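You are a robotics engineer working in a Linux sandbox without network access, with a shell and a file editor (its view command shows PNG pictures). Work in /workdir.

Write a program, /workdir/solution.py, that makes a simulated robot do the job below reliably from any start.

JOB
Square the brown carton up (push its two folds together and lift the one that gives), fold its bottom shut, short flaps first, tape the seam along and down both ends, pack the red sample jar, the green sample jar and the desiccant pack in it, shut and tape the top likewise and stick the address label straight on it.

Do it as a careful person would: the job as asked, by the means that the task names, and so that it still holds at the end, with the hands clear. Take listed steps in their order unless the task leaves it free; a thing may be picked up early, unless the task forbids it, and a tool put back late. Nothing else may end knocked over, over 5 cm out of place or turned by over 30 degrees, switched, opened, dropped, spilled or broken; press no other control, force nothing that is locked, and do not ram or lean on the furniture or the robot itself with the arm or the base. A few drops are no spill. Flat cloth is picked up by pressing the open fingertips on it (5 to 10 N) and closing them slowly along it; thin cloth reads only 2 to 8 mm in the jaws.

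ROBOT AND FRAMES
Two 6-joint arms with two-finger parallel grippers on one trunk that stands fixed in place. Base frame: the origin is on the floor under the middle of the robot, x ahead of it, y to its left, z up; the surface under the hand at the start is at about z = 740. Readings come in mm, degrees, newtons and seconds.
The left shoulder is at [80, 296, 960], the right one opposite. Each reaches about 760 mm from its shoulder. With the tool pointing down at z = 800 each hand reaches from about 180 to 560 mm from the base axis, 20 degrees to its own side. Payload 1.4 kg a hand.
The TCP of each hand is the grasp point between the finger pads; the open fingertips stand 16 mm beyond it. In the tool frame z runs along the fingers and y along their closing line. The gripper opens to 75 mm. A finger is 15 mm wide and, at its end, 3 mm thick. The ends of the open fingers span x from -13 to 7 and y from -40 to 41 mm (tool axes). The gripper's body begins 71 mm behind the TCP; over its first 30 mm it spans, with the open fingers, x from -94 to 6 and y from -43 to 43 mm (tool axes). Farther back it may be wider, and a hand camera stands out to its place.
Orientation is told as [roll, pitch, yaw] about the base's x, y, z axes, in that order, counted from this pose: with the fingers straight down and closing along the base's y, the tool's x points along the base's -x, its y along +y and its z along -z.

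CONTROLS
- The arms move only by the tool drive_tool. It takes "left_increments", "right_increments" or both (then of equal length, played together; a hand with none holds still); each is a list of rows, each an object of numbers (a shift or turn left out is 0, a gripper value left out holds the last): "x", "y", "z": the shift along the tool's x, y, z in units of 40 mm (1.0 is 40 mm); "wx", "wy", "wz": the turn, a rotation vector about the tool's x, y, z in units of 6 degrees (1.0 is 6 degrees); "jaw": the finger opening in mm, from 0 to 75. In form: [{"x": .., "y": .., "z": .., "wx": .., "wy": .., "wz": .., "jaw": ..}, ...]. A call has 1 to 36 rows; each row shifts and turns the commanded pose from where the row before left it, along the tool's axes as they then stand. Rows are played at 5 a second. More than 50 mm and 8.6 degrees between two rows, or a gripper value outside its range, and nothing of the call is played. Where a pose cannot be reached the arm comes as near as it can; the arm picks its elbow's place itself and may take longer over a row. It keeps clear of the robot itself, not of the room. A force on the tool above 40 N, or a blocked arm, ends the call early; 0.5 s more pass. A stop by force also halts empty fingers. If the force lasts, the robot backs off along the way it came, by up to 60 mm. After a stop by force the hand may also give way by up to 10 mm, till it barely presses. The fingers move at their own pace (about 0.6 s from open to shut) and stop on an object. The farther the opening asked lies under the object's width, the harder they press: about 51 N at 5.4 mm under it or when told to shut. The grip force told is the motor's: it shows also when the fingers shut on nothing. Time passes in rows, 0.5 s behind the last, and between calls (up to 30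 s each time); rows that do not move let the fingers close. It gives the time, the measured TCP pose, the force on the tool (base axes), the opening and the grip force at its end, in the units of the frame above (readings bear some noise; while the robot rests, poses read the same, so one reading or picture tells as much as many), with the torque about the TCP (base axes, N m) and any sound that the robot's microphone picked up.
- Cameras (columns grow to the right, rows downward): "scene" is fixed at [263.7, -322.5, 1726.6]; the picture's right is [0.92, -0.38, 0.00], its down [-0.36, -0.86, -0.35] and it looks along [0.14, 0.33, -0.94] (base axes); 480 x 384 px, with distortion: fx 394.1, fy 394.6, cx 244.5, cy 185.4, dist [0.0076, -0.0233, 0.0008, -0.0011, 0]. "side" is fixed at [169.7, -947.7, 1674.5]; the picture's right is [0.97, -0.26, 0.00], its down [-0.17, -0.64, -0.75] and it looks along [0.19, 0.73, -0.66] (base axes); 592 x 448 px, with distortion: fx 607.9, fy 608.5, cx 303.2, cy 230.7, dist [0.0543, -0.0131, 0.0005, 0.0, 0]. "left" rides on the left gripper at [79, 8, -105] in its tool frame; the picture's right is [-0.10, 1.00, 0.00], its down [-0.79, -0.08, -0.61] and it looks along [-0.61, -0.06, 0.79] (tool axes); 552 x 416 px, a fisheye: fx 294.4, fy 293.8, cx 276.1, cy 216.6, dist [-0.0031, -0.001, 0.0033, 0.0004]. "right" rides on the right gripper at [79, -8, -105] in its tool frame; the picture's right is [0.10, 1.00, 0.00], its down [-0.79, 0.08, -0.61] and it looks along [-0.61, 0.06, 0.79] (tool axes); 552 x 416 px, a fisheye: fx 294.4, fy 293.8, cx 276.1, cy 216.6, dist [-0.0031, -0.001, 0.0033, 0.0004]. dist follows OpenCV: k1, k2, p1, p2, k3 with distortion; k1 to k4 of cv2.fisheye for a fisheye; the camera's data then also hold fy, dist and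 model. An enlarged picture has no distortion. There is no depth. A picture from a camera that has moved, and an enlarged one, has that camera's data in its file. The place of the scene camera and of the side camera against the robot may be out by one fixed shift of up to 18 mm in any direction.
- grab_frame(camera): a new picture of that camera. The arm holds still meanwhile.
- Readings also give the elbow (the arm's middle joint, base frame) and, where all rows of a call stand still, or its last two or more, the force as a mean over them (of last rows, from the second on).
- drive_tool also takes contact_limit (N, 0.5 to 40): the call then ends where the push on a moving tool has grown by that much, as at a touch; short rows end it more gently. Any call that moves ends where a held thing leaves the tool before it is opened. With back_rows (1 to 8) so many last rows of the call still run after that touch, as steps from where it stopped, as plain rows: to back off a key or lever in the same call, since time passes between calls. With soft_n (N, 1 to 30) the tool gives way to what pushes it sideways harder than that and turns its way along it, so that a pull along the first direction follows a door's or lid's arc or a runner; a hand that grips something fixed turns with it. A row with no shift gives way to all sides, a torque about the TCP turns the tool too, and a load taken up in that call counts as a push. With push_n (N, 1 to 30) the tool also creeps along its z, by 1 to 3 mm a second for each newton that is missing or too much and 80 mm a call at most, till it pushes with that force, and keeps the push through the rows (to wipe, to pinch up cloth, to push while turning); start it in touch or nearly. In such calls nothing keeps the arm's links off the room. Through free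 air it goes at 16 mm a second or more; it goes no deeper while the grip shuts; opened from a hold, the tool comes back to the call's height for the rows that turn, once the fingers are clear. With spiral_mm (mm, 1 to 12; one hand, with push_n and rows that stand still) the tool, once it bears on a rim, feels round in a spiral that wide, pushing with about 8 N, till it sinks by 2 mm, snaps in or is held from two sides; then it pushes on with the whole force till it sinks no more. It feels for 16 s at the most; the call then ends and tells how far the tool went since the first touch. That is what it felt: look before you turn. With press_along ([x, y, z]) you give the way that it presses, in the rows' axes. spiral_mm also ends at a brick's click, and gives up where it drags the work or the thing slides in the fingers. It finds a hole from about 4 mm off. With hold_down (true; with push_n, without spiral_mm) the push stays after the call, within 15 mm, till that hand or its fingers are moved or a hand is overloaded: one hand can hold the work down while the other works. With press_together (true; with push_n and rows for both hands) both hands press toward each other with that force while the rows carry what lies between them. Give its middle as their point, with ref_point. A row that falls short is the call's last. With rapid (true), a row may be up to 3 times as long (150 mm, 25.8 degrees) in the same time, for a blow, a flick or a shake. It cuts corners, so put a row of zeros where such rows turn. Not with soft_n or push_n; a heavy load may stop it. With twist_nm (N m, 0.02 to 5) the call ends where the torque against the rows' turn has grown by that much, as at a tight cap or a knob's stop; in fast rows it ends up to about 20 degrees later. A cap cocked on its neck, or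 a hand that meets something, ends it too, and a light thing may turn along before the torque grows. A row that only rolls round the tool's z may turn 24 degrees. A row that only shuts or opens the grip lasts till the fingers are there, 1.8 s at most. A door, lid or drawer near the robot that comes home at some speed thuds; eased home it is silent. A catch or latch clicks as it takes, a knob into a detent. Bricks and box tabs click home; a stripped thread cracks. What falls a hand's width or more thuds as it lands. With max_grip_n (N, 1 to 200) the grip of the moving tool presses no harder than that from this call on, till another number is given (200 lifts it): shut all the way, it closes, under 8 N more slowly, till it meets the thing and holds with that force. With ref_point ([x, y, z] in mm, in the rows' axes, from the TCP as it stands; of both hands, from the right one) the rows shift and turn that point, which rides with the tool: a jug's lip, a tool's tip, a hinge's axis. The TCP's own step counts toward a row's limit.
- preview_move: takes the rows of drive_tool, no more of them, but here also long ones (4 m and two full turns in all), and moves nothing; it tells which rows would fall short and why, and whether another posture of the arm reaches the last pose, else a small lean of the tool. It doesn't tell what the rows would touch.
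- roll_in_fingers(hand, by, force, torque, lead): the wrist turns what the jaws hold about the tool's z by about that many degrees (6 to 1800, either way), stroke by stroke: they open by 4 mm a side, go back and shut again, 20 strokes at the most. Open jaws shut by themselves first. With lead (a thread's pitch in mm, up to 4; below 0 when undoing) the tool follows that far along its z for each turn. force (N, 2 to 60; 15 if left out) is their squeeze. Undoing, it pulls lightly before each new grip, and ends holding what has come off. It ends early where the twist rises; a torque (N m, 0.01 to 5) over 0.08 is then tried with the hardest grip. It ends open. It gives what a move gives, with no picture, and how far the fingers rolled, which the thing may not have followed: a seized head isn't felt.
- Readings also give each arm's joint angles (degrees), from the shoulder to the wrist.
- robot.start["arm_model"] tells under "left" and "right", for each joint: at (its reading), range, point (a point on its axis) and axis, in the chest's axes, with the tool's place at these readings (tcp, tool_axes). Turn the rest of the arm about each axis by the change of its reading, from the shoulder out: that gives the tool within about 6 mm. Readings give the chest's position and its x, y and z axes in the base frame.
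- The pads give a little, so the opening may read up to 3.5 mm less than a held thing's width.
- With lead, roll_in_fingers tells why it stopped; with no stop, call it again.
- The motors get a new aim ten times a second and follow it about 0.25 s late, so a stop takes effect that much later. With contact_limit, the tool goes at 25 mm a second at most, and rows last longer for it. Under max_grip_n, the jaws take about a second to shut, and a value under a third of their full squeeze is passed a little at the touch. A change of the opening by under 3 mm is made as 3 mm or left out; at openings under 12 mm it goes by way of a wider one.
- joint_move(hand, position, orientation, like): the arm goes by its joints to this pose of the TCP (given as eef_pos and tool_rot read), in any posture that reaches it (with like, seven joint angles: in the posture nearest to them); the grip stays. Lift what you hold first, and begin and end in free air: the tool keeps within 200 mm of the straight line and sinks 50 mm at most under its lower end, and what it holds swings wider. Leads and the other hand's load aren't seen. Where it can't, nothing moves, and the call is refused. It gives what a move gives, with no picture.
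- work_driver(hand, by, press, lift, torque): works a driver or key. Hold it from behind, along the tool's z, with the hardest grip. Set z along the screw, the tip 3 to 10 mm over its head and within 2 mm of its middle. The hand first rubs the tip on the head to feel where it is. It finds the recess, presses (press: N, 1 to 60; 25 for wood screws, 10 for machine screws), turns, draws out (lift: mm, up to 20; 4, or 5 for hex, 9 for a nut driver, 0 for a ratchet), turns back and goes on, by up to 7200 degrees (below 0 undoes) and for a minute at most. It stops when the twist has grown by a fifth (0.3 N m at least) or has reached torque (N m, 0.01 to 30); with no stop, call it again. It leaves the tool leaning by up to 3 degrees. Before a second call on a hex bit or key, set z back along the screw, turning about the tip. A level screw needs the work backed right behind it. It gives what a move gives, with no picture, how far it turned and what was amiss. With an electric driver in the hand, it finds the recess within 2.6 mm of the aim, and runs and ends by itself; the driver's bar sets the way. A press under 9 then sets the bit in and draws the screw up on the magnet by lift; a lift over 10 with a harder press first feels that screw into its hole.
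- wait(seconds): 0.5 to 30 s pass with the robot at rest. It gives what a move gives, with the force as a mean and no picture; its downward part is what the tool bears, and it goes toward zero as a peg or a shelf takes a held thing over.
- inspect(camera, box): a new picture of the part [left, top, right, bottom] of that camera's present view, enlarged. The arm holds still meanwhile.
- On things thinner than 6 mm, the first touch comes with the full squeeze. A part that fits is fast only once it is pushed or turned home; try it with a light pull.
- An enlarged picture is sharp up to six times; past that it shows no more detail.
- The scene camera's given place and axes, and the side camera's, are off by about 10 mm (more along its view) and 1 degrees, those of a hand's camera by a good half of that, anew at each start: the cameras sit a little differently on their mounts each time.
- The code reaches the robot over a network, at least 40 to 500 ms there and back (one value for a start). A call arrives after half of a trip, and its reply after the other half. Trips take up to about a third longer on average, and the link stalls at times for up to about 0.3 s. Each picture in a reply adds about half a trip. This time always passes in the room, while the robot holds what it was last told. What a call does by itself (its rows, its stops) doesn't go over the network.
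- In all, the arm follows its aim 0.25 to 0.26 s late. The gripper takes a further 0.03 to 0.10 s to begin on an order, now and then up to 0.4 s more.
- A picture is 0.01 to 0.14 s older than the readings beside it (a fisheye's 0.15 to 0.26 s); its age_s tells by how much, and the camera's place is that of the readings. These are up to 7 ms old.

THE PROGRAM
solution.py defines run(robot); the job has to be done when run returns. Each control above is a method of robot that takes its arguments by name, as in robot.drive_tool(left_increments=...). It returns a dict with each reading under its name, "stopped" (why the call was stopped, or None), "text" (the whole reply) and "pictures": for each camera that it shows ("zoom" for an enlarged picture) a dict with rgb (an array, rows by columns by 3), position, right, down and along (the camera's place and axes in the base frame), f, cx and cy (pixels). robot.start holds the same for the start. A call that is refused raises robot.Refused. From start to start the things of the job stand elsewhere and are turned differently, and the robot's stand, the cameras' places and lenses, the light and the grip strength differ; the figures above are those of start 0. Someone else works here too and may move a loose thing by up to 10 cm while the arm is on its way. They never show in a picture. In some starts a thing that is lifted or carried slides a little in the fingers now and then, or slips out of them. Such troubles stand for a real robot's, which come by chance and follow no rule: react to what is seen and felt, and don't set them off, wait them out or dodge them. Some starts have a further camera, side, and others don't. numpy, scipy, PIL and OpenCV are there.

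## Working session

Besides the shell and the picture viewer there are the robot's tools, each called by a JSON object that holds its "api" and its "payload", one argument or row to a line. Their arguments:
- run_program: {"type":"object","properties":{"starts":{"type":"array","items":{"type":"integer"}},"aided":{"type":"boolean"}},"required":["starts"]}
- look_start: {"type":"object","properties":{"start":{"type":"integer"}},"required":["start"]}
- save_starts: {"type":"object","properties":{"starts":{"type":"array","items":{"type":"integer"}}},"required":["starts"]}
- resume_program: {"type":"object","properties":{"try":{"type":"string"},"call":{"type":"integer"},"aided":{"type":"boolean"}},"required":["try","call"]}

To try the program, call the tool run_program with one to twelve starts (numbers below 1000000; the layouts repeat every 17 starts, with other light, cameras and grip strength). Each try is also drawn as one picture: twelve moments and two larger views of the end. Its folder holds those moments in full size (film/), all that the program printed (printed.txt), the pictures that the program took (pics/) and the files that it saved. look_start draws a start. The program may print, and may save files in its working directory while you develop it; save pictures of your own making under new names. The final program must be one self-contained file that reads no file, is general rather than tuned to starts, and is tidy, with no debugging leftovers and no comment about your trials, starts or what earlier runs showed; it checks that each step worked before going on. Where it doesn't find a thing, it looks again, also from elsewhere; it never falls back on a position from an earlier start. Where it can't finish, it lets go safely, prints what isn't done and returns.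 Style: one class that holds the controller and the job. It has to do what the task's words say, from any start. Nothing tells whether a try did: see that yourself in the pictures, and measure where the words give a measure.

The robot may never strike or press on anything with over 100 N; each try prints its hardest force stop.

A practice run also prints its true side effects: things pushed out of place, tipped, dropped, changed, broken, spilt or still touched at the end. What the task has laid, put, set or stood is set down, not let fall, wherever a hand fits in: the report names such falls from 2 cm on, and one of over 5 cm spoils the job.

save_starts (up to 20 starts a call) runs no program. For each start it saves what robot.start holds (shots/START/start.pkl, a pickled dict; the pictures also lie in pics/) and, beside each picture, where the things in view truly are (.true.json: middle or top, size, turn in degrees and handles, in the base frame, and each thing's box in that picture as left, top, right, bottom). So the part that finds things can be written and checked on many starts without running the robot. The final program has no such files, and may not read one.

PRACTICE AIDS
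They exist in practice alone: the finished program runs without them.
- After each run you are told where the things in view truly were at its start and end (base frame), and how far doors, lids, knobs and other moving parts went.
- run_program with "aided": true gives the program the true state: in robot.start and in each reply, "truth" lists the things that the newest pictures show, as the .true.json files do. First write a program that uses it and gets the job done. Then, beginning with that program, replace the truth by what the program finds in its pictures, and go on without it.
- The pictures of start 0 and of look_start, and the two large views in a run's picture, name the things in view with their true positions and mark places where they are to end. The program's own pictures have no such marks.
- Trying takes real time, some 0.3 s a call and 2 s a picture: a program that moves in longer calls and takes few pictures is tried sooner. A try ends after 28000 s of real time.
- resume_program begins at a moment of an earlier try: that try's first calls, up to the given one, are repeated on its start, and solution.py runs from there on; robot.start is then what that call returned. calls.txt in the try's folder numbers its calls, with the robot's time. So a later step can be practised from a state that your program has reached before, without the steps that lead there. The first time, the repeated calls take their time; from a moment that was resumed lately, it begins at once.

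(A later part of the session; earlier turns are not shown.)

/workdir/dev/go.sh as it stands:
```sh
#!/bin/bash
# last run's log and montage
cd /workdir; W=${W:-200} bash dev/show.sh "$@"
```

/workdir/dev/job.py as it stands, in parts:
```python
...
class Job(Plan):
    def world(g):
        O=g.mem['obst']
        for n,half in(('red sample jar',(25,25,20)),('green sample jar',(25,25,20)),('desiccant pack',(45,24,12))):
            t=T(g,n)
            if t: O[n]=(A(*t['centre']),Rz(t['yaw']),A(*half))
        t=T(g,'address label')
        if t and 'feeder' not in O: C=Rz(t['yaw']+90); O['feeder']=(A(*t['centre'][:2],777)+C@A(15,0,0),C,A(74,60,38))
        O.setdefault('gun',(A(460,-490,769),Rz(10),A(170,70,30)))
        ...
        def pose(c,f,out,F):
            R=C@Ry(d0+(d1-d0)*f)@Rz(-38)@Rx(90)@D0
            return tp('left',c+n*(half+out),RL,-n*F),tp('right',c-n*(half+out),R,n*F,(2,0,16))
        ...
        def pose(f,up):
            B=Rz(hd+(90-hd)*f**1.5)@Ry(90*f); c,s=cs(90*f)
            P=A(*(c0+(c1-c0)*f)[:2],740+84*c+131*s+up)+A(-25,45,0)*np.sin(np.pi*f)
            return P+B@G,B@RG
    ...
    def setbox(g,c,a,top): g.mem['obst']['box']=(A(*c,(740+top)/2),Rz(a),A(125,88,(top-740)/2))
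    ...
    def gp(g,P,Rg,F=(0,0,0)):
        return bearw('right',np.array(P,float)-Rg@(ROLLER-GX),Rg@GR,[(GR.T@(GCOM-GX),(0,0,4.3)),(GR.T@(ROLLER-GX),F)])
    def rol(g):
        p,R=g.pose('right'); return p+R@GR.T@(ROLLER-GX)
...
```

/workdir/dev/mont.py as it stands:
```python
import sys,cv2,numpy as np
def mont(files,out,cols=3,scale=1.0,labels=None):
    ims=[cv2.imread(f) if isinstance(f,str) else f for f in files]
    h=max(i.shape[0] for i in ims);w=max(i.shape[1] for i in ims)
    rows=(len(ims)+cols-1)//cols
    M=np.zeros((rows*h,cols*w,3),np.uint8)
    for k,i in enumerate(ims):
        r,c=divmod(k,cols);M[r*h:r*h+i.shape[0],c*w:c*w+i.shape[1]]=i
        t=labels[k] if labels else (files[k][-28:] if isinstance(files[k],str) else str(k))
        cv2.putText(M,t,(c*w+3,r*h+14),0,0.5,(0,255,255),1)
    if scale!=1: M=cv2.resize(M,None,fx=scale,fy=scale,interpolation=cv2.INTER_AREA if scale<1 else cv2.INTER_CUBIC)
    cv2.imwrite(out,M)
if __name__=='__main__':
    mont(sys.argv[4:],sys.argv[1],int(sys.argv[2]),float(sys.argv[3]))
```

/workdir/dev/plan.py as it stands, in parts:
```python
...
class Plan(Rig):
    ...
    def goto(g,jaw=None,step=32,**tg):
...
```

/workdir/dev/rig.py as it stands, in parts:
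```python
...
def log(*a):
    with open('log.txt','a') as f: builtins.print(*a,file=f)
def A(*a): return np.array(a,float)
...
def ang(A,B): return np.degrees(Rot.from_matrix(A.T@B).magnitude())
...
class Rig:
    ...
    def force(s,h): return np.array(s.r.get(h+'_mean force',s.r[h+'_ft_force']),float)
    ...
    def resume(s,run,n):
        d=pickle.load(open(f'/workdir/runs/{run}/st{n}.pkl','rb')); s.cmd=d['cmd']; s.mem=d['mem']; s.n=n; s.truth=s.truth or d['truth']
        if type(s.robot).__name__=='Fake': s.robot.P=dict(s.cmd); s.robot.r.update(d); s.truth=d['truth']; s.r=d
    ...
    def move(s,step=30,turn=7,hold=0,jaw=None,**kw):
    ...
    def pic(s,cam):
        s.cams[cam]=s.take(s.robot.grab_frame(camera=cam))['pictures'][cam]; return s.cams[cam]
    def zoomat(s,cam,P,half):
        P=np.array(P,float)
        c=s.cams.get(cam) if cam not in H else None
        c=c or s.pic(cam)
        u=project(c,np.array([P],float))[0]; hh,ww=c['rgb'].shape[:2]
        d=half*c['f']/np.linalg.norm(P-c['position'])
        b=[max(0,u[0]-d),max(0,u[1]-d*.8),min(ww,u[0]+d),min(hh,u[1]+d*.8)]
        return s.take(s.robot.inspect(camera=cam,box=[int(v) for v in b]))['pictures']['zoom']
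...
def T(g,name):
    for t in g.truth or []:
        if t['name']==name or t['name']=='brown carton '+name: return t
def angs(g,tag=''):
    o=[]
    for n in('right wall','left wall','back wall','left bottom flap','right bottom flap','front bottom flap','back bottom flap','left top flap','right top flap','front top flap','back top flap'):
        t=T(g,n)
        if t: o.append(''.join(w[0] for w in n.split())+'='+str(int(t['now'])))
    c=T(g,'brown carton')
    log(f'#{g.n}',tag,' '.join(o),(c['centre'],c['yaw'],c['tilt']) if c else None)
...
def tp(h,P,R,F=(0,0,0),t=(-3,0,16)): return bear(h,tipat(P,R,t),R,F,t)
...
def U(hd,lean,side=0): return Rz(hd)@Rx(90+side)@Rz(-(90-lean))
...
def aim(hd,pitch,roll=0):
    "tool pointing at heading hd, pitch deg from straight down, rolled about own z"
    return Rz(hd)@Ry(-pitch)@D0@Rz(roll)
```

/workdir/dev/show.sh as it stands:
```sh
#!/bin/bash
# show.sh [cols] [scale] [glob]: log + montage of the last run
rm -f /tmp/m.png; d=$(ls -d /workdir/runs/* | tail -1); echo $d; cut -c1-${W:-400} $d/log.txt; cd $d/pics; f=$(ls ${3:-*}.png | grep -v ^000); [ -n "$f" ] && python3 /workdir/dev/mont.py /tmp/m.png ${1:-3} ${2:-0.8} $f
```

View /tmp/m.png

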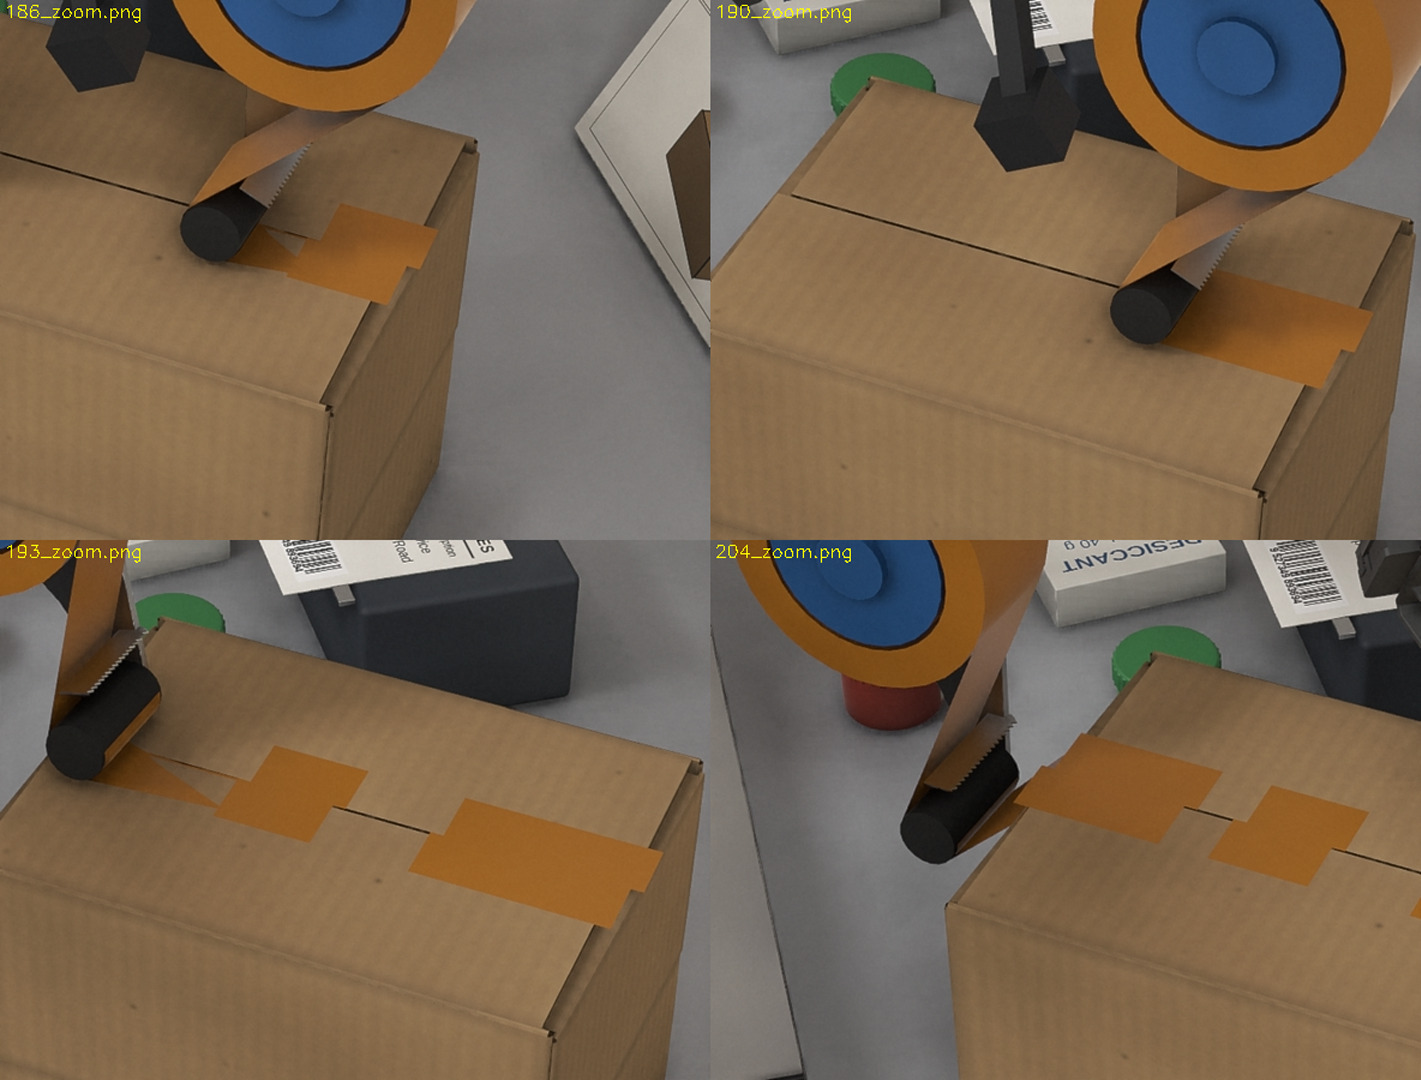

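View /workdir/runs/039_start0/film.png

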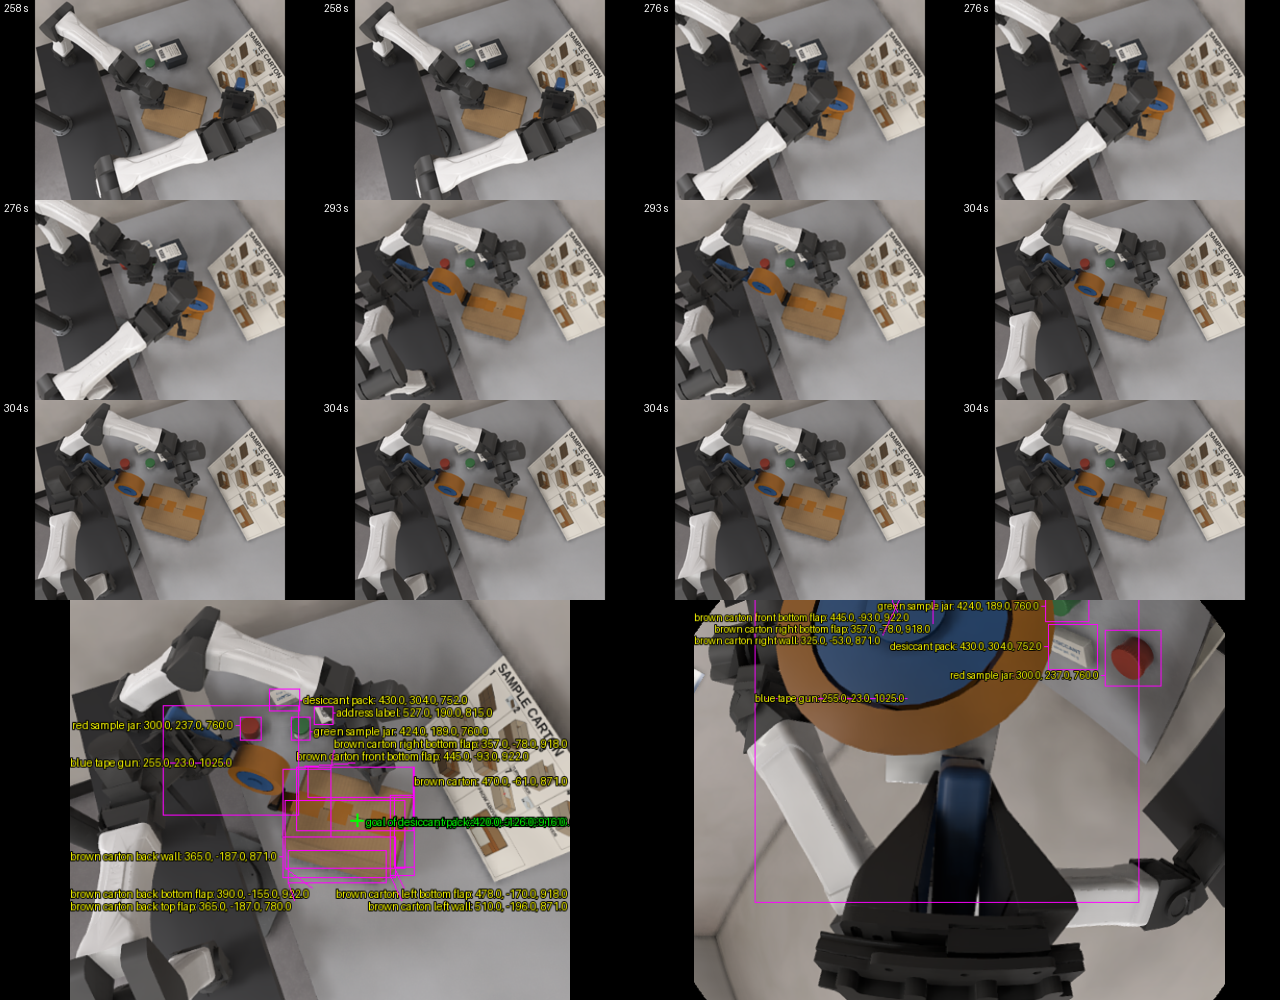

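```bash
cd /workdir/runs/038_start0; cat solution.py; cd pics; python3 /workdir/dev/mont.py /tmp/m.png 3 0.8 181_zoom.png 183_zoom.png 185_zoom.png 187_zoom.png 190_zoom.png 191_left.png
```

```text
import sys; sys.path.insert(0,'/workdir/dev')
from job import *
def run(robot):
    g=Job(robot); g.resume('037_start0',138); g.world(); g.mem.update(fc=A(418,-124),fa=-38)
    c,a,zt=A(418,-124),-38,925.4; C=Rz(a); W=lambda *p:A(*c,zt)+C@A(*p); b=A(0,6,14)
    def P(x,z,lean,F=(0,0,0)): return g.gp(W(x,0,z)+C@b,U(a,lean),C@A(*F))
    def see(x,z):
        log(C.T@(g.rol()-W(0,0,0)),g.force('right'),T(g,'blue tape gun')); g.zoomat('side',W(x,0,z),110); log([t for t in g.truth if 'tape' in t['name'] and 'gun' not in t['name']]); angs(g)
    g.move(right=P(155,-60,8),step=12); g.pic('side'); see(130,-50)
    g.move(right=[P(131,-60,8),P(131,-60,8,(-6,0,0))],step=6,hold=2); see(130,-50)
    g.move(right=P(131,-5,8,(-6,0,3)),step=6); see(130,-30)
    g.move(right=[P(118.4+12*cs(k)[0],12*cs(k)[1],8+k/9,(-6*cs(k)[0]-3*cs(k)[1],0,-6*cs(k)[1]+3*cs(k)[0])) for k in(0,30,60,90)],step=6); see(120,-10)
    g.move(right=P(70,12,20,(-3,0,-6)),step=6); see(110,-10); g.pic('left'); g.pic('scene')
```

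View /tmp/m.png

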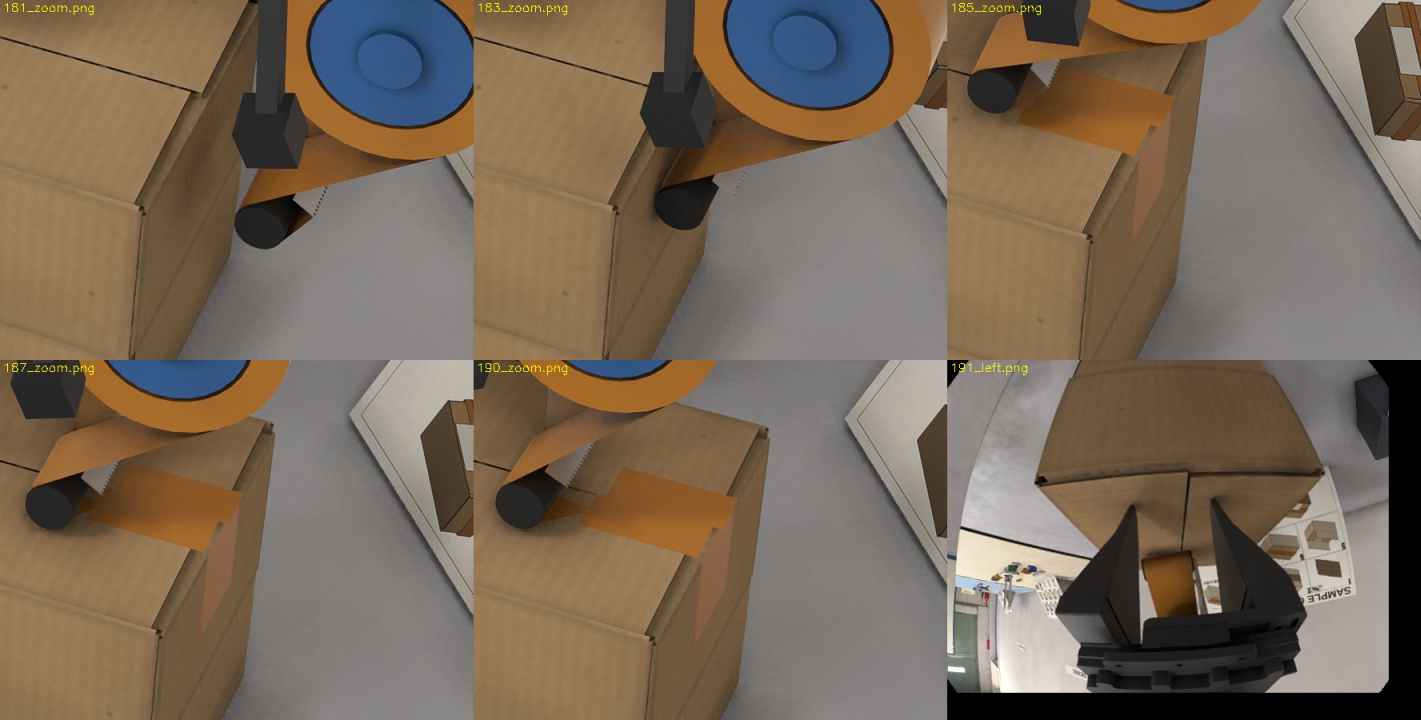

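```bash
cd /workdir
cat > solution.py <<'E'
import sys; sys.path.insert(0,'/workdir/dev')
from job import *
def run(robot):
    g=Job(robot); g.resume('037_start0',138); g.world(); g.mem.update(fc=A(418,-124),fa=-38)
    c,a,zt=A(418,-124),-38,925.4; C=Rz(a); W=lambda *p:A(*c,zt)+C@A(*p); b=A(-8,13,-5)
    def P(x,z,lean,F=(0,0,0)): return g.gp(W(x,0,z)+C@b,U(a,lean,6),C@A(*F))
    def see(x=None,z=0):
        log(C.T@(g.rol()-W(0,0,0)),g.force('right'))
        if x is not None:
            g.zoomat('side',W(x,0,z),130); t=T(g,'blue tape gun')
            if t and 'handles' in t: log('   gun',C.T@(A(*t['centre'])-W(0,0,0)),C.T@(A(*t['handles'][0])-W(0,0,0)),t['tilt'])
    g.move(right=P(155,-55,8),step=12); see()
    g.move(right=[P(131,-55,8),P(131,-55,8,(-3,0,0))],step=6,hold=2); see()
    g.move(right=[P(131,-10,8,(-3,0,0)),P(131,-10,8)],step=6); see(130,-20)
    g.move(right=[P(135,22,8),P(112,22,12),P(112,12,12,(0,0,-3))],step=6); see()
    g.move(right=P(45,12,15,(0,0,-3)),step=6); see(90,-10); g.pic('left')
    R=C@aim(0,32); g.move(left=[tp('left',W(-75,0,0),R),tp('left',W(-85,0,30),R),tp('left',W(-140,60,60),R)],step=12)
    g.setbox(c,a,930); RL=C@aim(-55,55)
    g.goto(left=tp('left',W(-10,130,60),RL),jaw=0)
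    g.move(right=[P(0,12,25,(0,0,-3)),P(-100,12,50,(0,0,-3))],step=10); see(0,0)
    g.move(left=[tp('left',W(40,55,30),RL),tp('left',W(40,55,0),RL),tp('left',W(40,55,0),RL,(0,0,-14))],step=12)
    g.move(right=[P(-110,16,52),P(-150,16,60),P(-150,-12,65),P(-131,-12,65,(3,0,0))],step=6); see()
    g.move(right=P(-131,-55,65,(3,0,0)),step=6); see(-120,-20)
    g.move(right=P(-131,-55,48,(3,0,0)),step=6,turn=4); see(-120,-20)
    g.move(right=P(-131,-55,32,(3,0,0)),step=6,turn=4); see(-120,-20)
    g.move(right=[P(-131,-55,32),P(-185,-55,32)],step=8); see(-120,-20); g.pic('side'); g.pic('left'); angs(g)
E
python3 dev/dry.py; grep -iE "coll|UNRE|ROUTE" /tmp/dry/log.txt
```

```text
calls 24 margins {'left': np.float64(26.424781140587868), 'right': np.float64(18.656395626126653)}
```

{"api": "resume_program", "payload": {
  "try": "037_start0",
  "call": 138,
  "aided": true
}}

```text
start 0: the program ran to its end; ended at 307 s after 25 calls; force stops 0; side effects: parcel front bottom is still touched; parcel gun is still touched; picture: runs/040_start0/film.png
truly, at the start (base frame, mm): brown carton middle [412.0, -70.0, 742.0], turned -90.0 degrees; red sample jar middle [300.0, 237.0, 760.0], turned 121.0 degrees; brown carton inside top [367.0, -70.0, 823.0], turned -90.0 degrees; green sample jar middle [424.0, 189.0, 760.0], turned -6.0 degrees; desiccant pack middle [430.0, 304.0, 752.0], turned -174.0 degrees; address label middle [527.0, 190.0, 815.0], turned -90.0 degrees; brown carton left bottom flap middle [325.0, -35.0, 748.0], turned to 0.0 degrees (shut 90.0, open 0.0); brown carton front bottom flap middle [321.0, -70.0, 742.0], turned to 0.0 degrees (shut 90.0, open 0.0); brown carton left wall middle [412.0, -35.0, 748.0], turned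 to 2.0 degrees (shut 90.0, open 0.0); brown carton back bottom flap middle [321.0, -230.0, 751.0], turned to 0.0 degrees (shut 90.0, open 0.0); brown carton right bottom flap middle [324.0, -265.0, 745.0], turned to -0.0 degrees (shut 90.0, open 0.0); brown carton back wall middle [412.0, -230.0, 751.0], turned to 178.0 degrees (shut 90.0, open 0.0); brown carton left top flap middle [499.0, -35.0, 748.0], turned to 0.0 degrees (shut 90.0, open 0.0); brown carton front top flap middle [503.0, -70.0, 742.0], turned to 0.0 degrees (shut 90.0, open 0.0); brown carton right wall middle [412.0, -265.0, 745.0], turned to 2.0 degrees (shut 90.0, open 0.0); brown carton back top flap middle [503.0, -230.0, 751.0], turned to 0.0 degrees (shut 90.0, open 0.0)
truly, at the end (base frame, mm): brown carton middle [470.0, -61.0, 871.0], turned 142.0 degrees; red sample jar middle [300.0, 237.0, 760.0], turned 121.0 degrees; brown carton inside top [420.0, -125.0, 916.0], turned 142.0 degrees; green sample jar middle [424.0, 189.0, 760.0], turned -6.0 degrees; desiccant pack middle [430.0, 304.0, 752.0], turned -174.0 degrees; address label middle [527.0, 190.0, 815.0], turned -90.0 degrees; brown carton front bottom flap middle [445.0, -93.0, 922.0], turned to 89.4 degrees (shut 90.0, open 0.0); blue tape gun middle [237.0, 17.0, 1080.0], turned -30.0 degrees; brown carton left bottom flap middle [479.0, -170.0, 918.0], turned to 89.7 degrees (shut 90.0, open 0.0); brown carton back bottom flap middle [390.0, -155.0, 930.0], turned to 78.7 degrees (shut 90.0, open 0.0); brown carton left wall middle [510.0, -196.0, 871.0], turned to 88.1 degrees (shut 90.0, open 0.0); brown carton right bottom flap middle [357.0, -78.0, 918.0], turned to 89.7 degrees (shut 90.0, open 0.0); brown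 carton front top flap middle [470.0, -62.0, 780.0], turned to 1.2 degrees (shut 90.0, open 0.0); brown carton back wall middle [366.0, -187.0, 871.0], turned to 91.9 degrees (shut 90.0, open 0.0); brown carton right wall middle [326.0, -52.0, 871.0], turned to 88.1 degrees (shut 90.0, open 0.0); brown carton left top flap middle [510.0, -196.0, 784.0], turned to 0.0 degrees (shut 90.0, open 0.0)
truly, parts that move: brown carton left bottom flap turns from 90 (shut) to 0 (open) degrees: 0 at the start, 0 to 90 on the way, 89.7 at the end; brown carton front bottom flap turns from 90 (shut) to 0 (open) degrees: 0 at the start, 0 to 90.3 on the way, 89.4 at the end; brown carton left wall turns from 90 (shut) to 0 (open) degrees: 2 at the start, 2 to 88.1 on the way, 88.1 at the end; brown carton back bottom flap turns from 90 (shut) to 0 (open) degrees: 0 at the start, 0 to 90.3 on the way, 78.7 at the end; brown carton right bottom flap turns from 90 (shut) to 0 (open) degrees: -0 at the start, -0 to 90 on the way, 89.7 at the end; brown carton back wall turns from 90 (shut) to 0 (open) degrees: 178 at the start, 91.9 to 178 on the way, 91.9 at the end; brown carton left top flap turns from 90 (shut) to 0 (open) degrees: 0 at the start, 0 to 0 on the way, 0 at the end; brown carton front top flap turns from 90 (shut) to 0 (open) degrees: 0 at the start, 0 to 1.2 on the way, 1.2 at the end
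```

```bash
cd /workdir; bash dev/go.sh 4 0.7 '*[mt]'
```

```text
/workdir/runs/040_start0
[146.8  13.2 -65.7] [ 5.5 -0.1 -3.6]
[124.   14.1 -61.7] [ 5.5 -3.  -2.9]
[127.1  12.2 -20.9] [ 0.5 -0.1 -3.9]
   gun [158.7  -1.7 127.6] [126.5  -2.7 217.6] 91
[104.5  14.3   8.1] [ 2.3 -0.6  1.8]
[43.6 16.3  9.8] [ 2.  -0.7  1.4]
   gun [ 54.   -0.9 160.6] [  9.   -1.8 243.6] 91
[-111.8   13.2    0.3] [ 1.2 -1.  -1.1]
   gun [-187.4   -0.5  132.6] [-274.9    1.   170.6] 90
SHORT right hand out of reach, approached as far as the arm can: row 14 (row 14: the arm would meet the robot's body; short by 6.0 mm and 1.0 degrees)
[-153.    12.1    7.8] [ 1.8 -3.5 -3.8]
SHORT right hand out of reach, approached as far as the arm can: row 2 (row 2: the arm would meet the robot's body; short by 3.0 mm and 0.0 degrees)
[-156.6   15.4    3.7] [ 0.6 -1.5 -1.7]
   gun [-256.1    2.9  121.6] [-348.6    4.3  143.6] 92
[-143.9    9.3   -3.7] [-0.3 -0.4 -7.5]
   gun [-209.2   -3.5  135.6] [-293.    -1.8  180.6] 90
[-147.5   16.7   -7.2] [-0.5  1.7 -4.5]
   gun [-164.2   -2.6  142.6] [-229.    -2.5  211.6] 91
[-230.1   25.6    5.1] [ 2.3 -4.7 -8. ]
   gun [-229.4   -0.3  154.6] [-289.3   -6.5  228.6] 93
#163  rw=88 lw=88 bw=91 lbf=89 rbf=89 fbf=89 bbf=78 ltf=0 ftf=1 ([470.0, -61.0, 871.0], 142.0, 90)
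```

View /tmp/m.png

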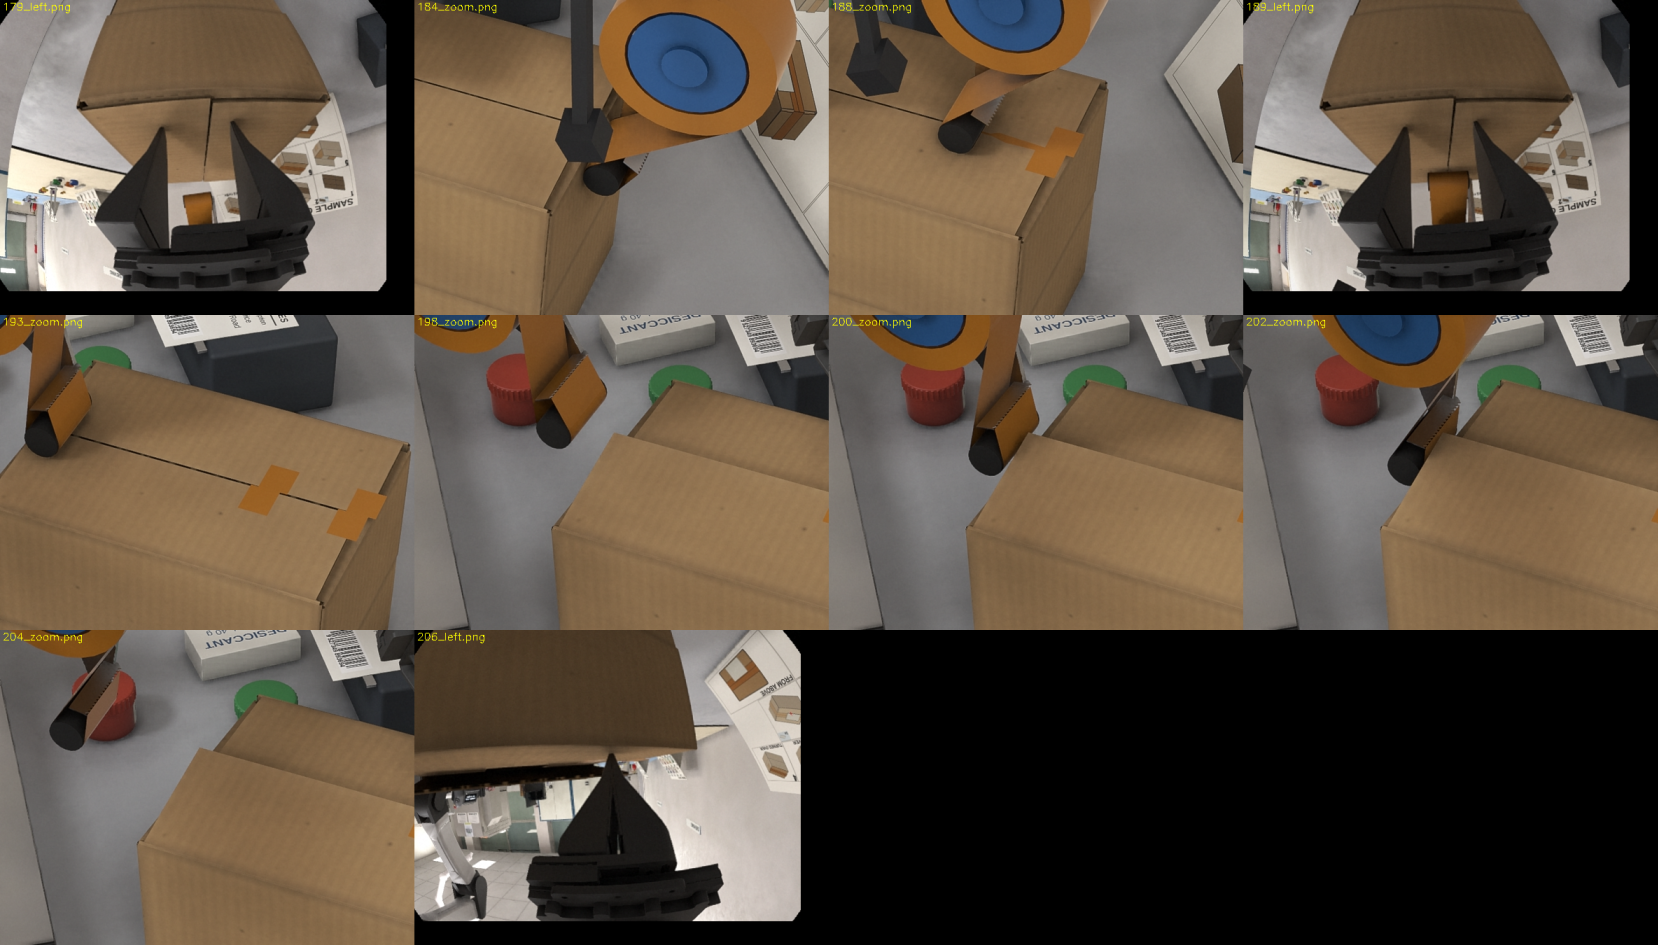

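```bash
cd /workdir; cat > solution.py <<'E'
import sys; sys.path.insert(0,'/workdir/dev')
from job import *
def run(robot):
    g=Job(robot); g.resume('037_start0',138); g.world(); g.mem.update(fc=A(418,-124),fa=-38)
    c,a,zt=A(418,-124),-38,925.4; C=Rz(a); W=lambda *p:A(*c,zt)+C@A(*p); b=A(-8,13,-5)
    def P(x,z,lean,F=(0,0,0)): return g.gp(W(x,0,z)+C@b,U(a,lean,6),C@A(*F))
    def see(x=None,z=0):
        log(C.T@(g.rol()-W(0,0,0)),C.T@g.force('right'),np.linalg.norm(g.cmd['right'][0]-g.pose('right')[0]).round(),ang(g.cmd['right'][1],g.pose('right')[1]).round(),g.r['right_grip_width'])
        if x is not None:
            g.zoomat('side',W(x,0,z),130); t=T(g,'blue tape gun')
            if t and 'handles' in t: log('   gun',C.T@(A(*t['centre'])-W(0,0,0)),C.T@(A(*t['handles'][0])-W(0,0,0)),t['tilt'])
    g.move(right=P(155,-55,8),step=12); see()
    g.move(right=[P(131,-55,8),P(131,-55,8,(-4.5,0,0))],step=6,hold=2); see(130,-20)
    g.move(right=[P(131,-12,8,(-6,0,0)),P(131,-12,8)],step=6); see(130,-20)
    g.move(right=[P(135,22,8),P(112,22,12),P(112,12,12,(0,0,-5))],step=6); see()
    g.move(right=P(45,12,15,(0,0,-10)),step=6); see(90,-10)
    R=C@aim(0,32); g.move(left=[tp('left',W(-75,0,0),R),tp('left',W(-85,0,30),R),tp('left',W(-140,60,60),R)],step=12)
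    g.setbox(c,a,930); RL=C@aim(-55,55)
    g.goto(left=tp('left',W(-10,130,60),RL),jaw=0); see()
    g.move(right=[P(-20,12,20,(0,0,-8))],step=8); see(0,0)
    g.move(right=[P(-85,12,25,(0,0,-8))],step=8); see(0,0)
    g.move(left=[tp('left',W(40,55,30),RL),tp('left',W(40,55,0),RL),tp('left',W(40,55,0),RL,(0,0,-17))],step=12)
    g.move(right=[P(-100,12,25,(0,0,-8)),P(-100,14,30)],step=6); see(-90,0)
    g.move(right=[P(-110,18,40),P(-138,16,50),P(-138,-14,55),P(-131,-14,55,(2,0,0))],step=6); see(-120,-20)
    g.move(right=[P(-131,-14,55,(6,0,0)),P(-131,-55,58,(6,0,0))],step=6); see(-120,-20)
    g.move(right=P(-131,-55,40,(5,0,0)),step=6,turn=4); see(-120,-20)
    g.move(right=P(-131,-55,25,(5,0,0)),step=6,turn=4); see(-120,-20)
    g.move(right=[P(-131,-55,25),P(-175,-55,25)],step=8); see(-120,-20); angs(g)
    g.move(right=P(-175,60,25),step=15)
    g.move(left=[tp('left',W(40,55,0),RL),tp('left',W(20,90,60),RL)],step=15); g.mem['obst']['box']=(W(0,0,-90),C,A(120,85,92))
    g.goto(left=tp('left',W(-130,150,-20),C@aim(-50,70))); g.pic('left'); g.pic('scene')
E
python3 dev/dry.py; grep -iE "coll|UNRE|ROUTE" /tmp/dry/log.txt
```

```text
calls 32 margins {'left': np.float64(21.8799022757283), 'right': np.float64(18.97099483883943)}
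```

{"api": "resume_program", "payload": {
  "try": "037_start0",
  "call": 138,
  "aided": true
}}

```text
start 0: the program ran to its end; ended at 327 s after 33 calls; force stops 0; side effects: parcel gun is still touched; picture: runs/041_start0/film.png
truly, at the start (base frame, mm): brown carton middle [412.0, -70.0, 742.0], turned -90.0 degrees; red sample jar middle [300.0, 237.0, 760.0], turned 121.0 degrees; brown carton inside top [367.0, -70.0, 823.0], turned -90.0 degrees; green sample jar middle [424.0, 189.0, 760.0], turned -6.0 degrees; desiccant pack middle [430.0, 304.0, 752.0], turned -174.0 degrees; address label middle [527.0, 190.0, 815.0], turned -90.0 degrees; brown carton left bottom flap middle [325.0, -35.0, 748.0], turned to 0.0 degrees (shut 90.0, open 0.0); brown carton front bottom flap middle [321.0, -70.0, 742.0], turned to 0.0 degrees (shut 90.0, open 0.0); brown carton left wall middle [412.0, -35.0, 748.0], turned to 2.0 degrees (shut 90.0, open 0.0); brown carton back bottom flap middle [321.0, -230.0, 751.0], turned to 0.0 degrees (shut 90.0, open 0.0); brown carton right bottom flap middle [324.0, -265.0, 745.0], turned to -0.0 degrees (shut 90.0, open 0.0); brown carton back wall middle [412.0, -230.0, 751.0], turned to 178.0 degrees (shut 90.0, open 0.0); brown carton left top flap middle [499.0, -35.0, 748.0], turned to 0.0 degrees (shut 90.0, open 0.0); brown carton front top flap middle [503.0, -70.0, 742.0], turned to 0.0 degrees (shut 90.0, open 0.0); brown carton right wall middle [412.0, -265.0, 745.0], turned to 2.0 degrees (shut 90.0, open 0.0); brown carton back top flap middle [503.0, -230.0, 751.0], turned to 0.0 degrees (shut 90.0, open 0.0)
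truly, at the end (base frame, mm): brown carton middle [470.0, -61.0, 871.0], turned 142.0 degrees; red sample jar middle [300.0, 237.0, 760.0], turned 121.0 degrees; brown carton inside top [420.0, -125.0, 916.0], turned 142.0 degrees; green sample jar middle [424.0, 189.0, 760.0], turned -6.0 degrees; desiccant pack middle [430.0, 304.0, 752.0], turned -174.0 degrees; address label middle [527.0, 190.0, 815.0], turned -90.0 degrees; blue tape gun middle [267.0, -6.0, 1161.0], turned -26.0 degrees; brown carton right wall middle [326.0, -52.0, 871.0], turned to 88.1 degrees (shut 90.0, open 0.0); brown carton right bottom flap middle [357.0, -78.0, 918.0], turned to 89.9 degrees (shut 90.0, open 0.0); brown carton front bottom flap middle [445.0, -93.0, 922.0], turned to 90.2 degrees (shut 90.0, open 0.0); brown carton right top flap middle [326.0, -52.0, 784.0], turned to 0.0 degrees (shut 90.0, open 0.0); brown carton front top flap middle [470.0, -61.0, 780.0], turned to 1.2 degrees (shut 90.0, open 0.0); label feeder middle [553.0, 190.0, 777.0], turned -90.0 degrees; brown carton back bottom flap middle [391.0, -155.0, 922.0], turned to 90.1 degrees (shut 90.0, open 0.0); brown carton left bottom flap middle [479.0, -170.0, 918.0], turned to 89.9 degrees (shut 90.0, open 0.0); brown carton back wall middle [366.0, -187.0, 871.0], turned to 91.9 degrees (shut 90.0, open 0.0)
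truly, parts that move: brown carton left bottom flap turns from 90 (shut) to 0 (open) degrees: 0 at the start, 0 to 90 on the way, 89.9 at the end; brown carton front bottom flap turns from 90 (shut) to 0 (open) degrees: 0 at the start, 0 to 90.3 on the way, 90.2 at the end; brown carton left wall turns from 90 (shut) to 0 (open) degrees: 2 at the start, 2 to 88.1 on the way, 88.1 at the end; brown carton back bottom flap turns from 90 (shut) to 0 (open) degrees: 0 at the start, 0 to 90.3 on the way, 90.1 at the end; brown carton right bottom flap turns from 90 (shut) to 0 (open) degrees: -0 at the start, -0 to 90 on the way, 89.9 at the end; brown carton back wall turns from 90 (shut) to 0 (open) degrees: 178 at the start, 91.9 to 178 on the way, 91.9 at the end; brown carton left top flap turns from 90 (shut) to 0 (open) degrees: 0 at the start, 0 to 0 on the way, 0 at the end; brown carton front top flap turns from 90 (shut) to 0 (open) degrees: 0 at the start, 0 to 1.2 on the way, 1.2 at the end
```

```bash
cd /workdir; rm runs/041*/pics/179_left.png; bash dev/go.sh 4 0.7 '*[mt]'
```

```text
/workdir/runs/041_start0
[146.8  13.2 -65.7] [ 4.4  3.3 -3.6] 41.0 8.0 21.9
[122.3  13.  -61.9] [ 8.5  1.5 -3.5] 38.0 9.0 21.9
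   gun [157.3  -1.5  87.6] [125.7  -3.3 177.6] 91
[126.8  12.3 -19.7] [ 0.7  0.2 -2.7] 38.0 8.0 21.9
   gun [157.9  -2.3 129.6] [125.7  -3.3 218.6] 91
[102.9  13.6   7.5] [3.9 1.3 4.9] 6.0 1.0 21.8
[55.1  8.7  5.9] [ 0.5 -2.6  4.4] 54.0 13.0 21.8
   gun [ 61.9  -6.2 160.6] [ 14.3  -5.3 242.6] 91
[54.7  8.6  5.9] [ 0.9 -1.   5.4] 54.0 13.0 21.8
[-17.   12.4   7.7] [2.3 1.9 4.9] 42.0 9.0 21.8
   gun [-18.3  -4.2 159.6] [-73.1  -3.8 237.6] 90
[-83.9   7.1   4.8] [3.1 1.8 4.5] 33.0 7.0 21.8
   gun [-96.5  -8.1 156.6] [-160.3   -6.   227.6] 90
STOP stopped in row 22 (left hand): the arm was blocked (hand on something outside); the commanded pose is now the measured one
[-97.5  36.8  48.7] [ 1.1  0.4 -3.8] 1.0 2.0 21.8
   gun [-130.1    2.4  190.6] [-200.7   -4.6  253.6] 97
[-108.5   25.8   23.6] [-1.5  1.6 -2.8] 19.0 5.0 21.8
   gun [-216.2    8.7  134.6] [-309.1   12.3  154.6] 97
[-73.1  -2.5  -0.8] [ 0.9 -0.5 -2. ] 29.0 6.0 21.8
   gun [-198.7    0.9   94.6] [-291.6   15.9  100.6] 95
[-59.1   5.4   1. ] [ 1.1 -0.8 -2.9] 23.0 6.0 21.8
   gun [-148.9   -5.9  125.6] [-238.3    2.9  158.6] 95
[-54.2  26.5   8.8] [-0.4 -0.7 -1.6] 25.0 7.0 21.8
   gun [-104.5   -4.3  148.6] [-181.4   -3.4  205.6] 99
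[-169.5   47.7  -24. ] [ 1.2 -1.7 -4.6] 8.0 4.0 21.8
   gun [-184.     9.8  120.6] [-249.9    1.5  189.6] 97
#166  rw=88 lw=88 bw=91 lbf=89 rbf=89 fbf=90 bbf=90 ltf=0 btf=0 ([470.0, -61.0, 871.0], 142.0, 90)
```

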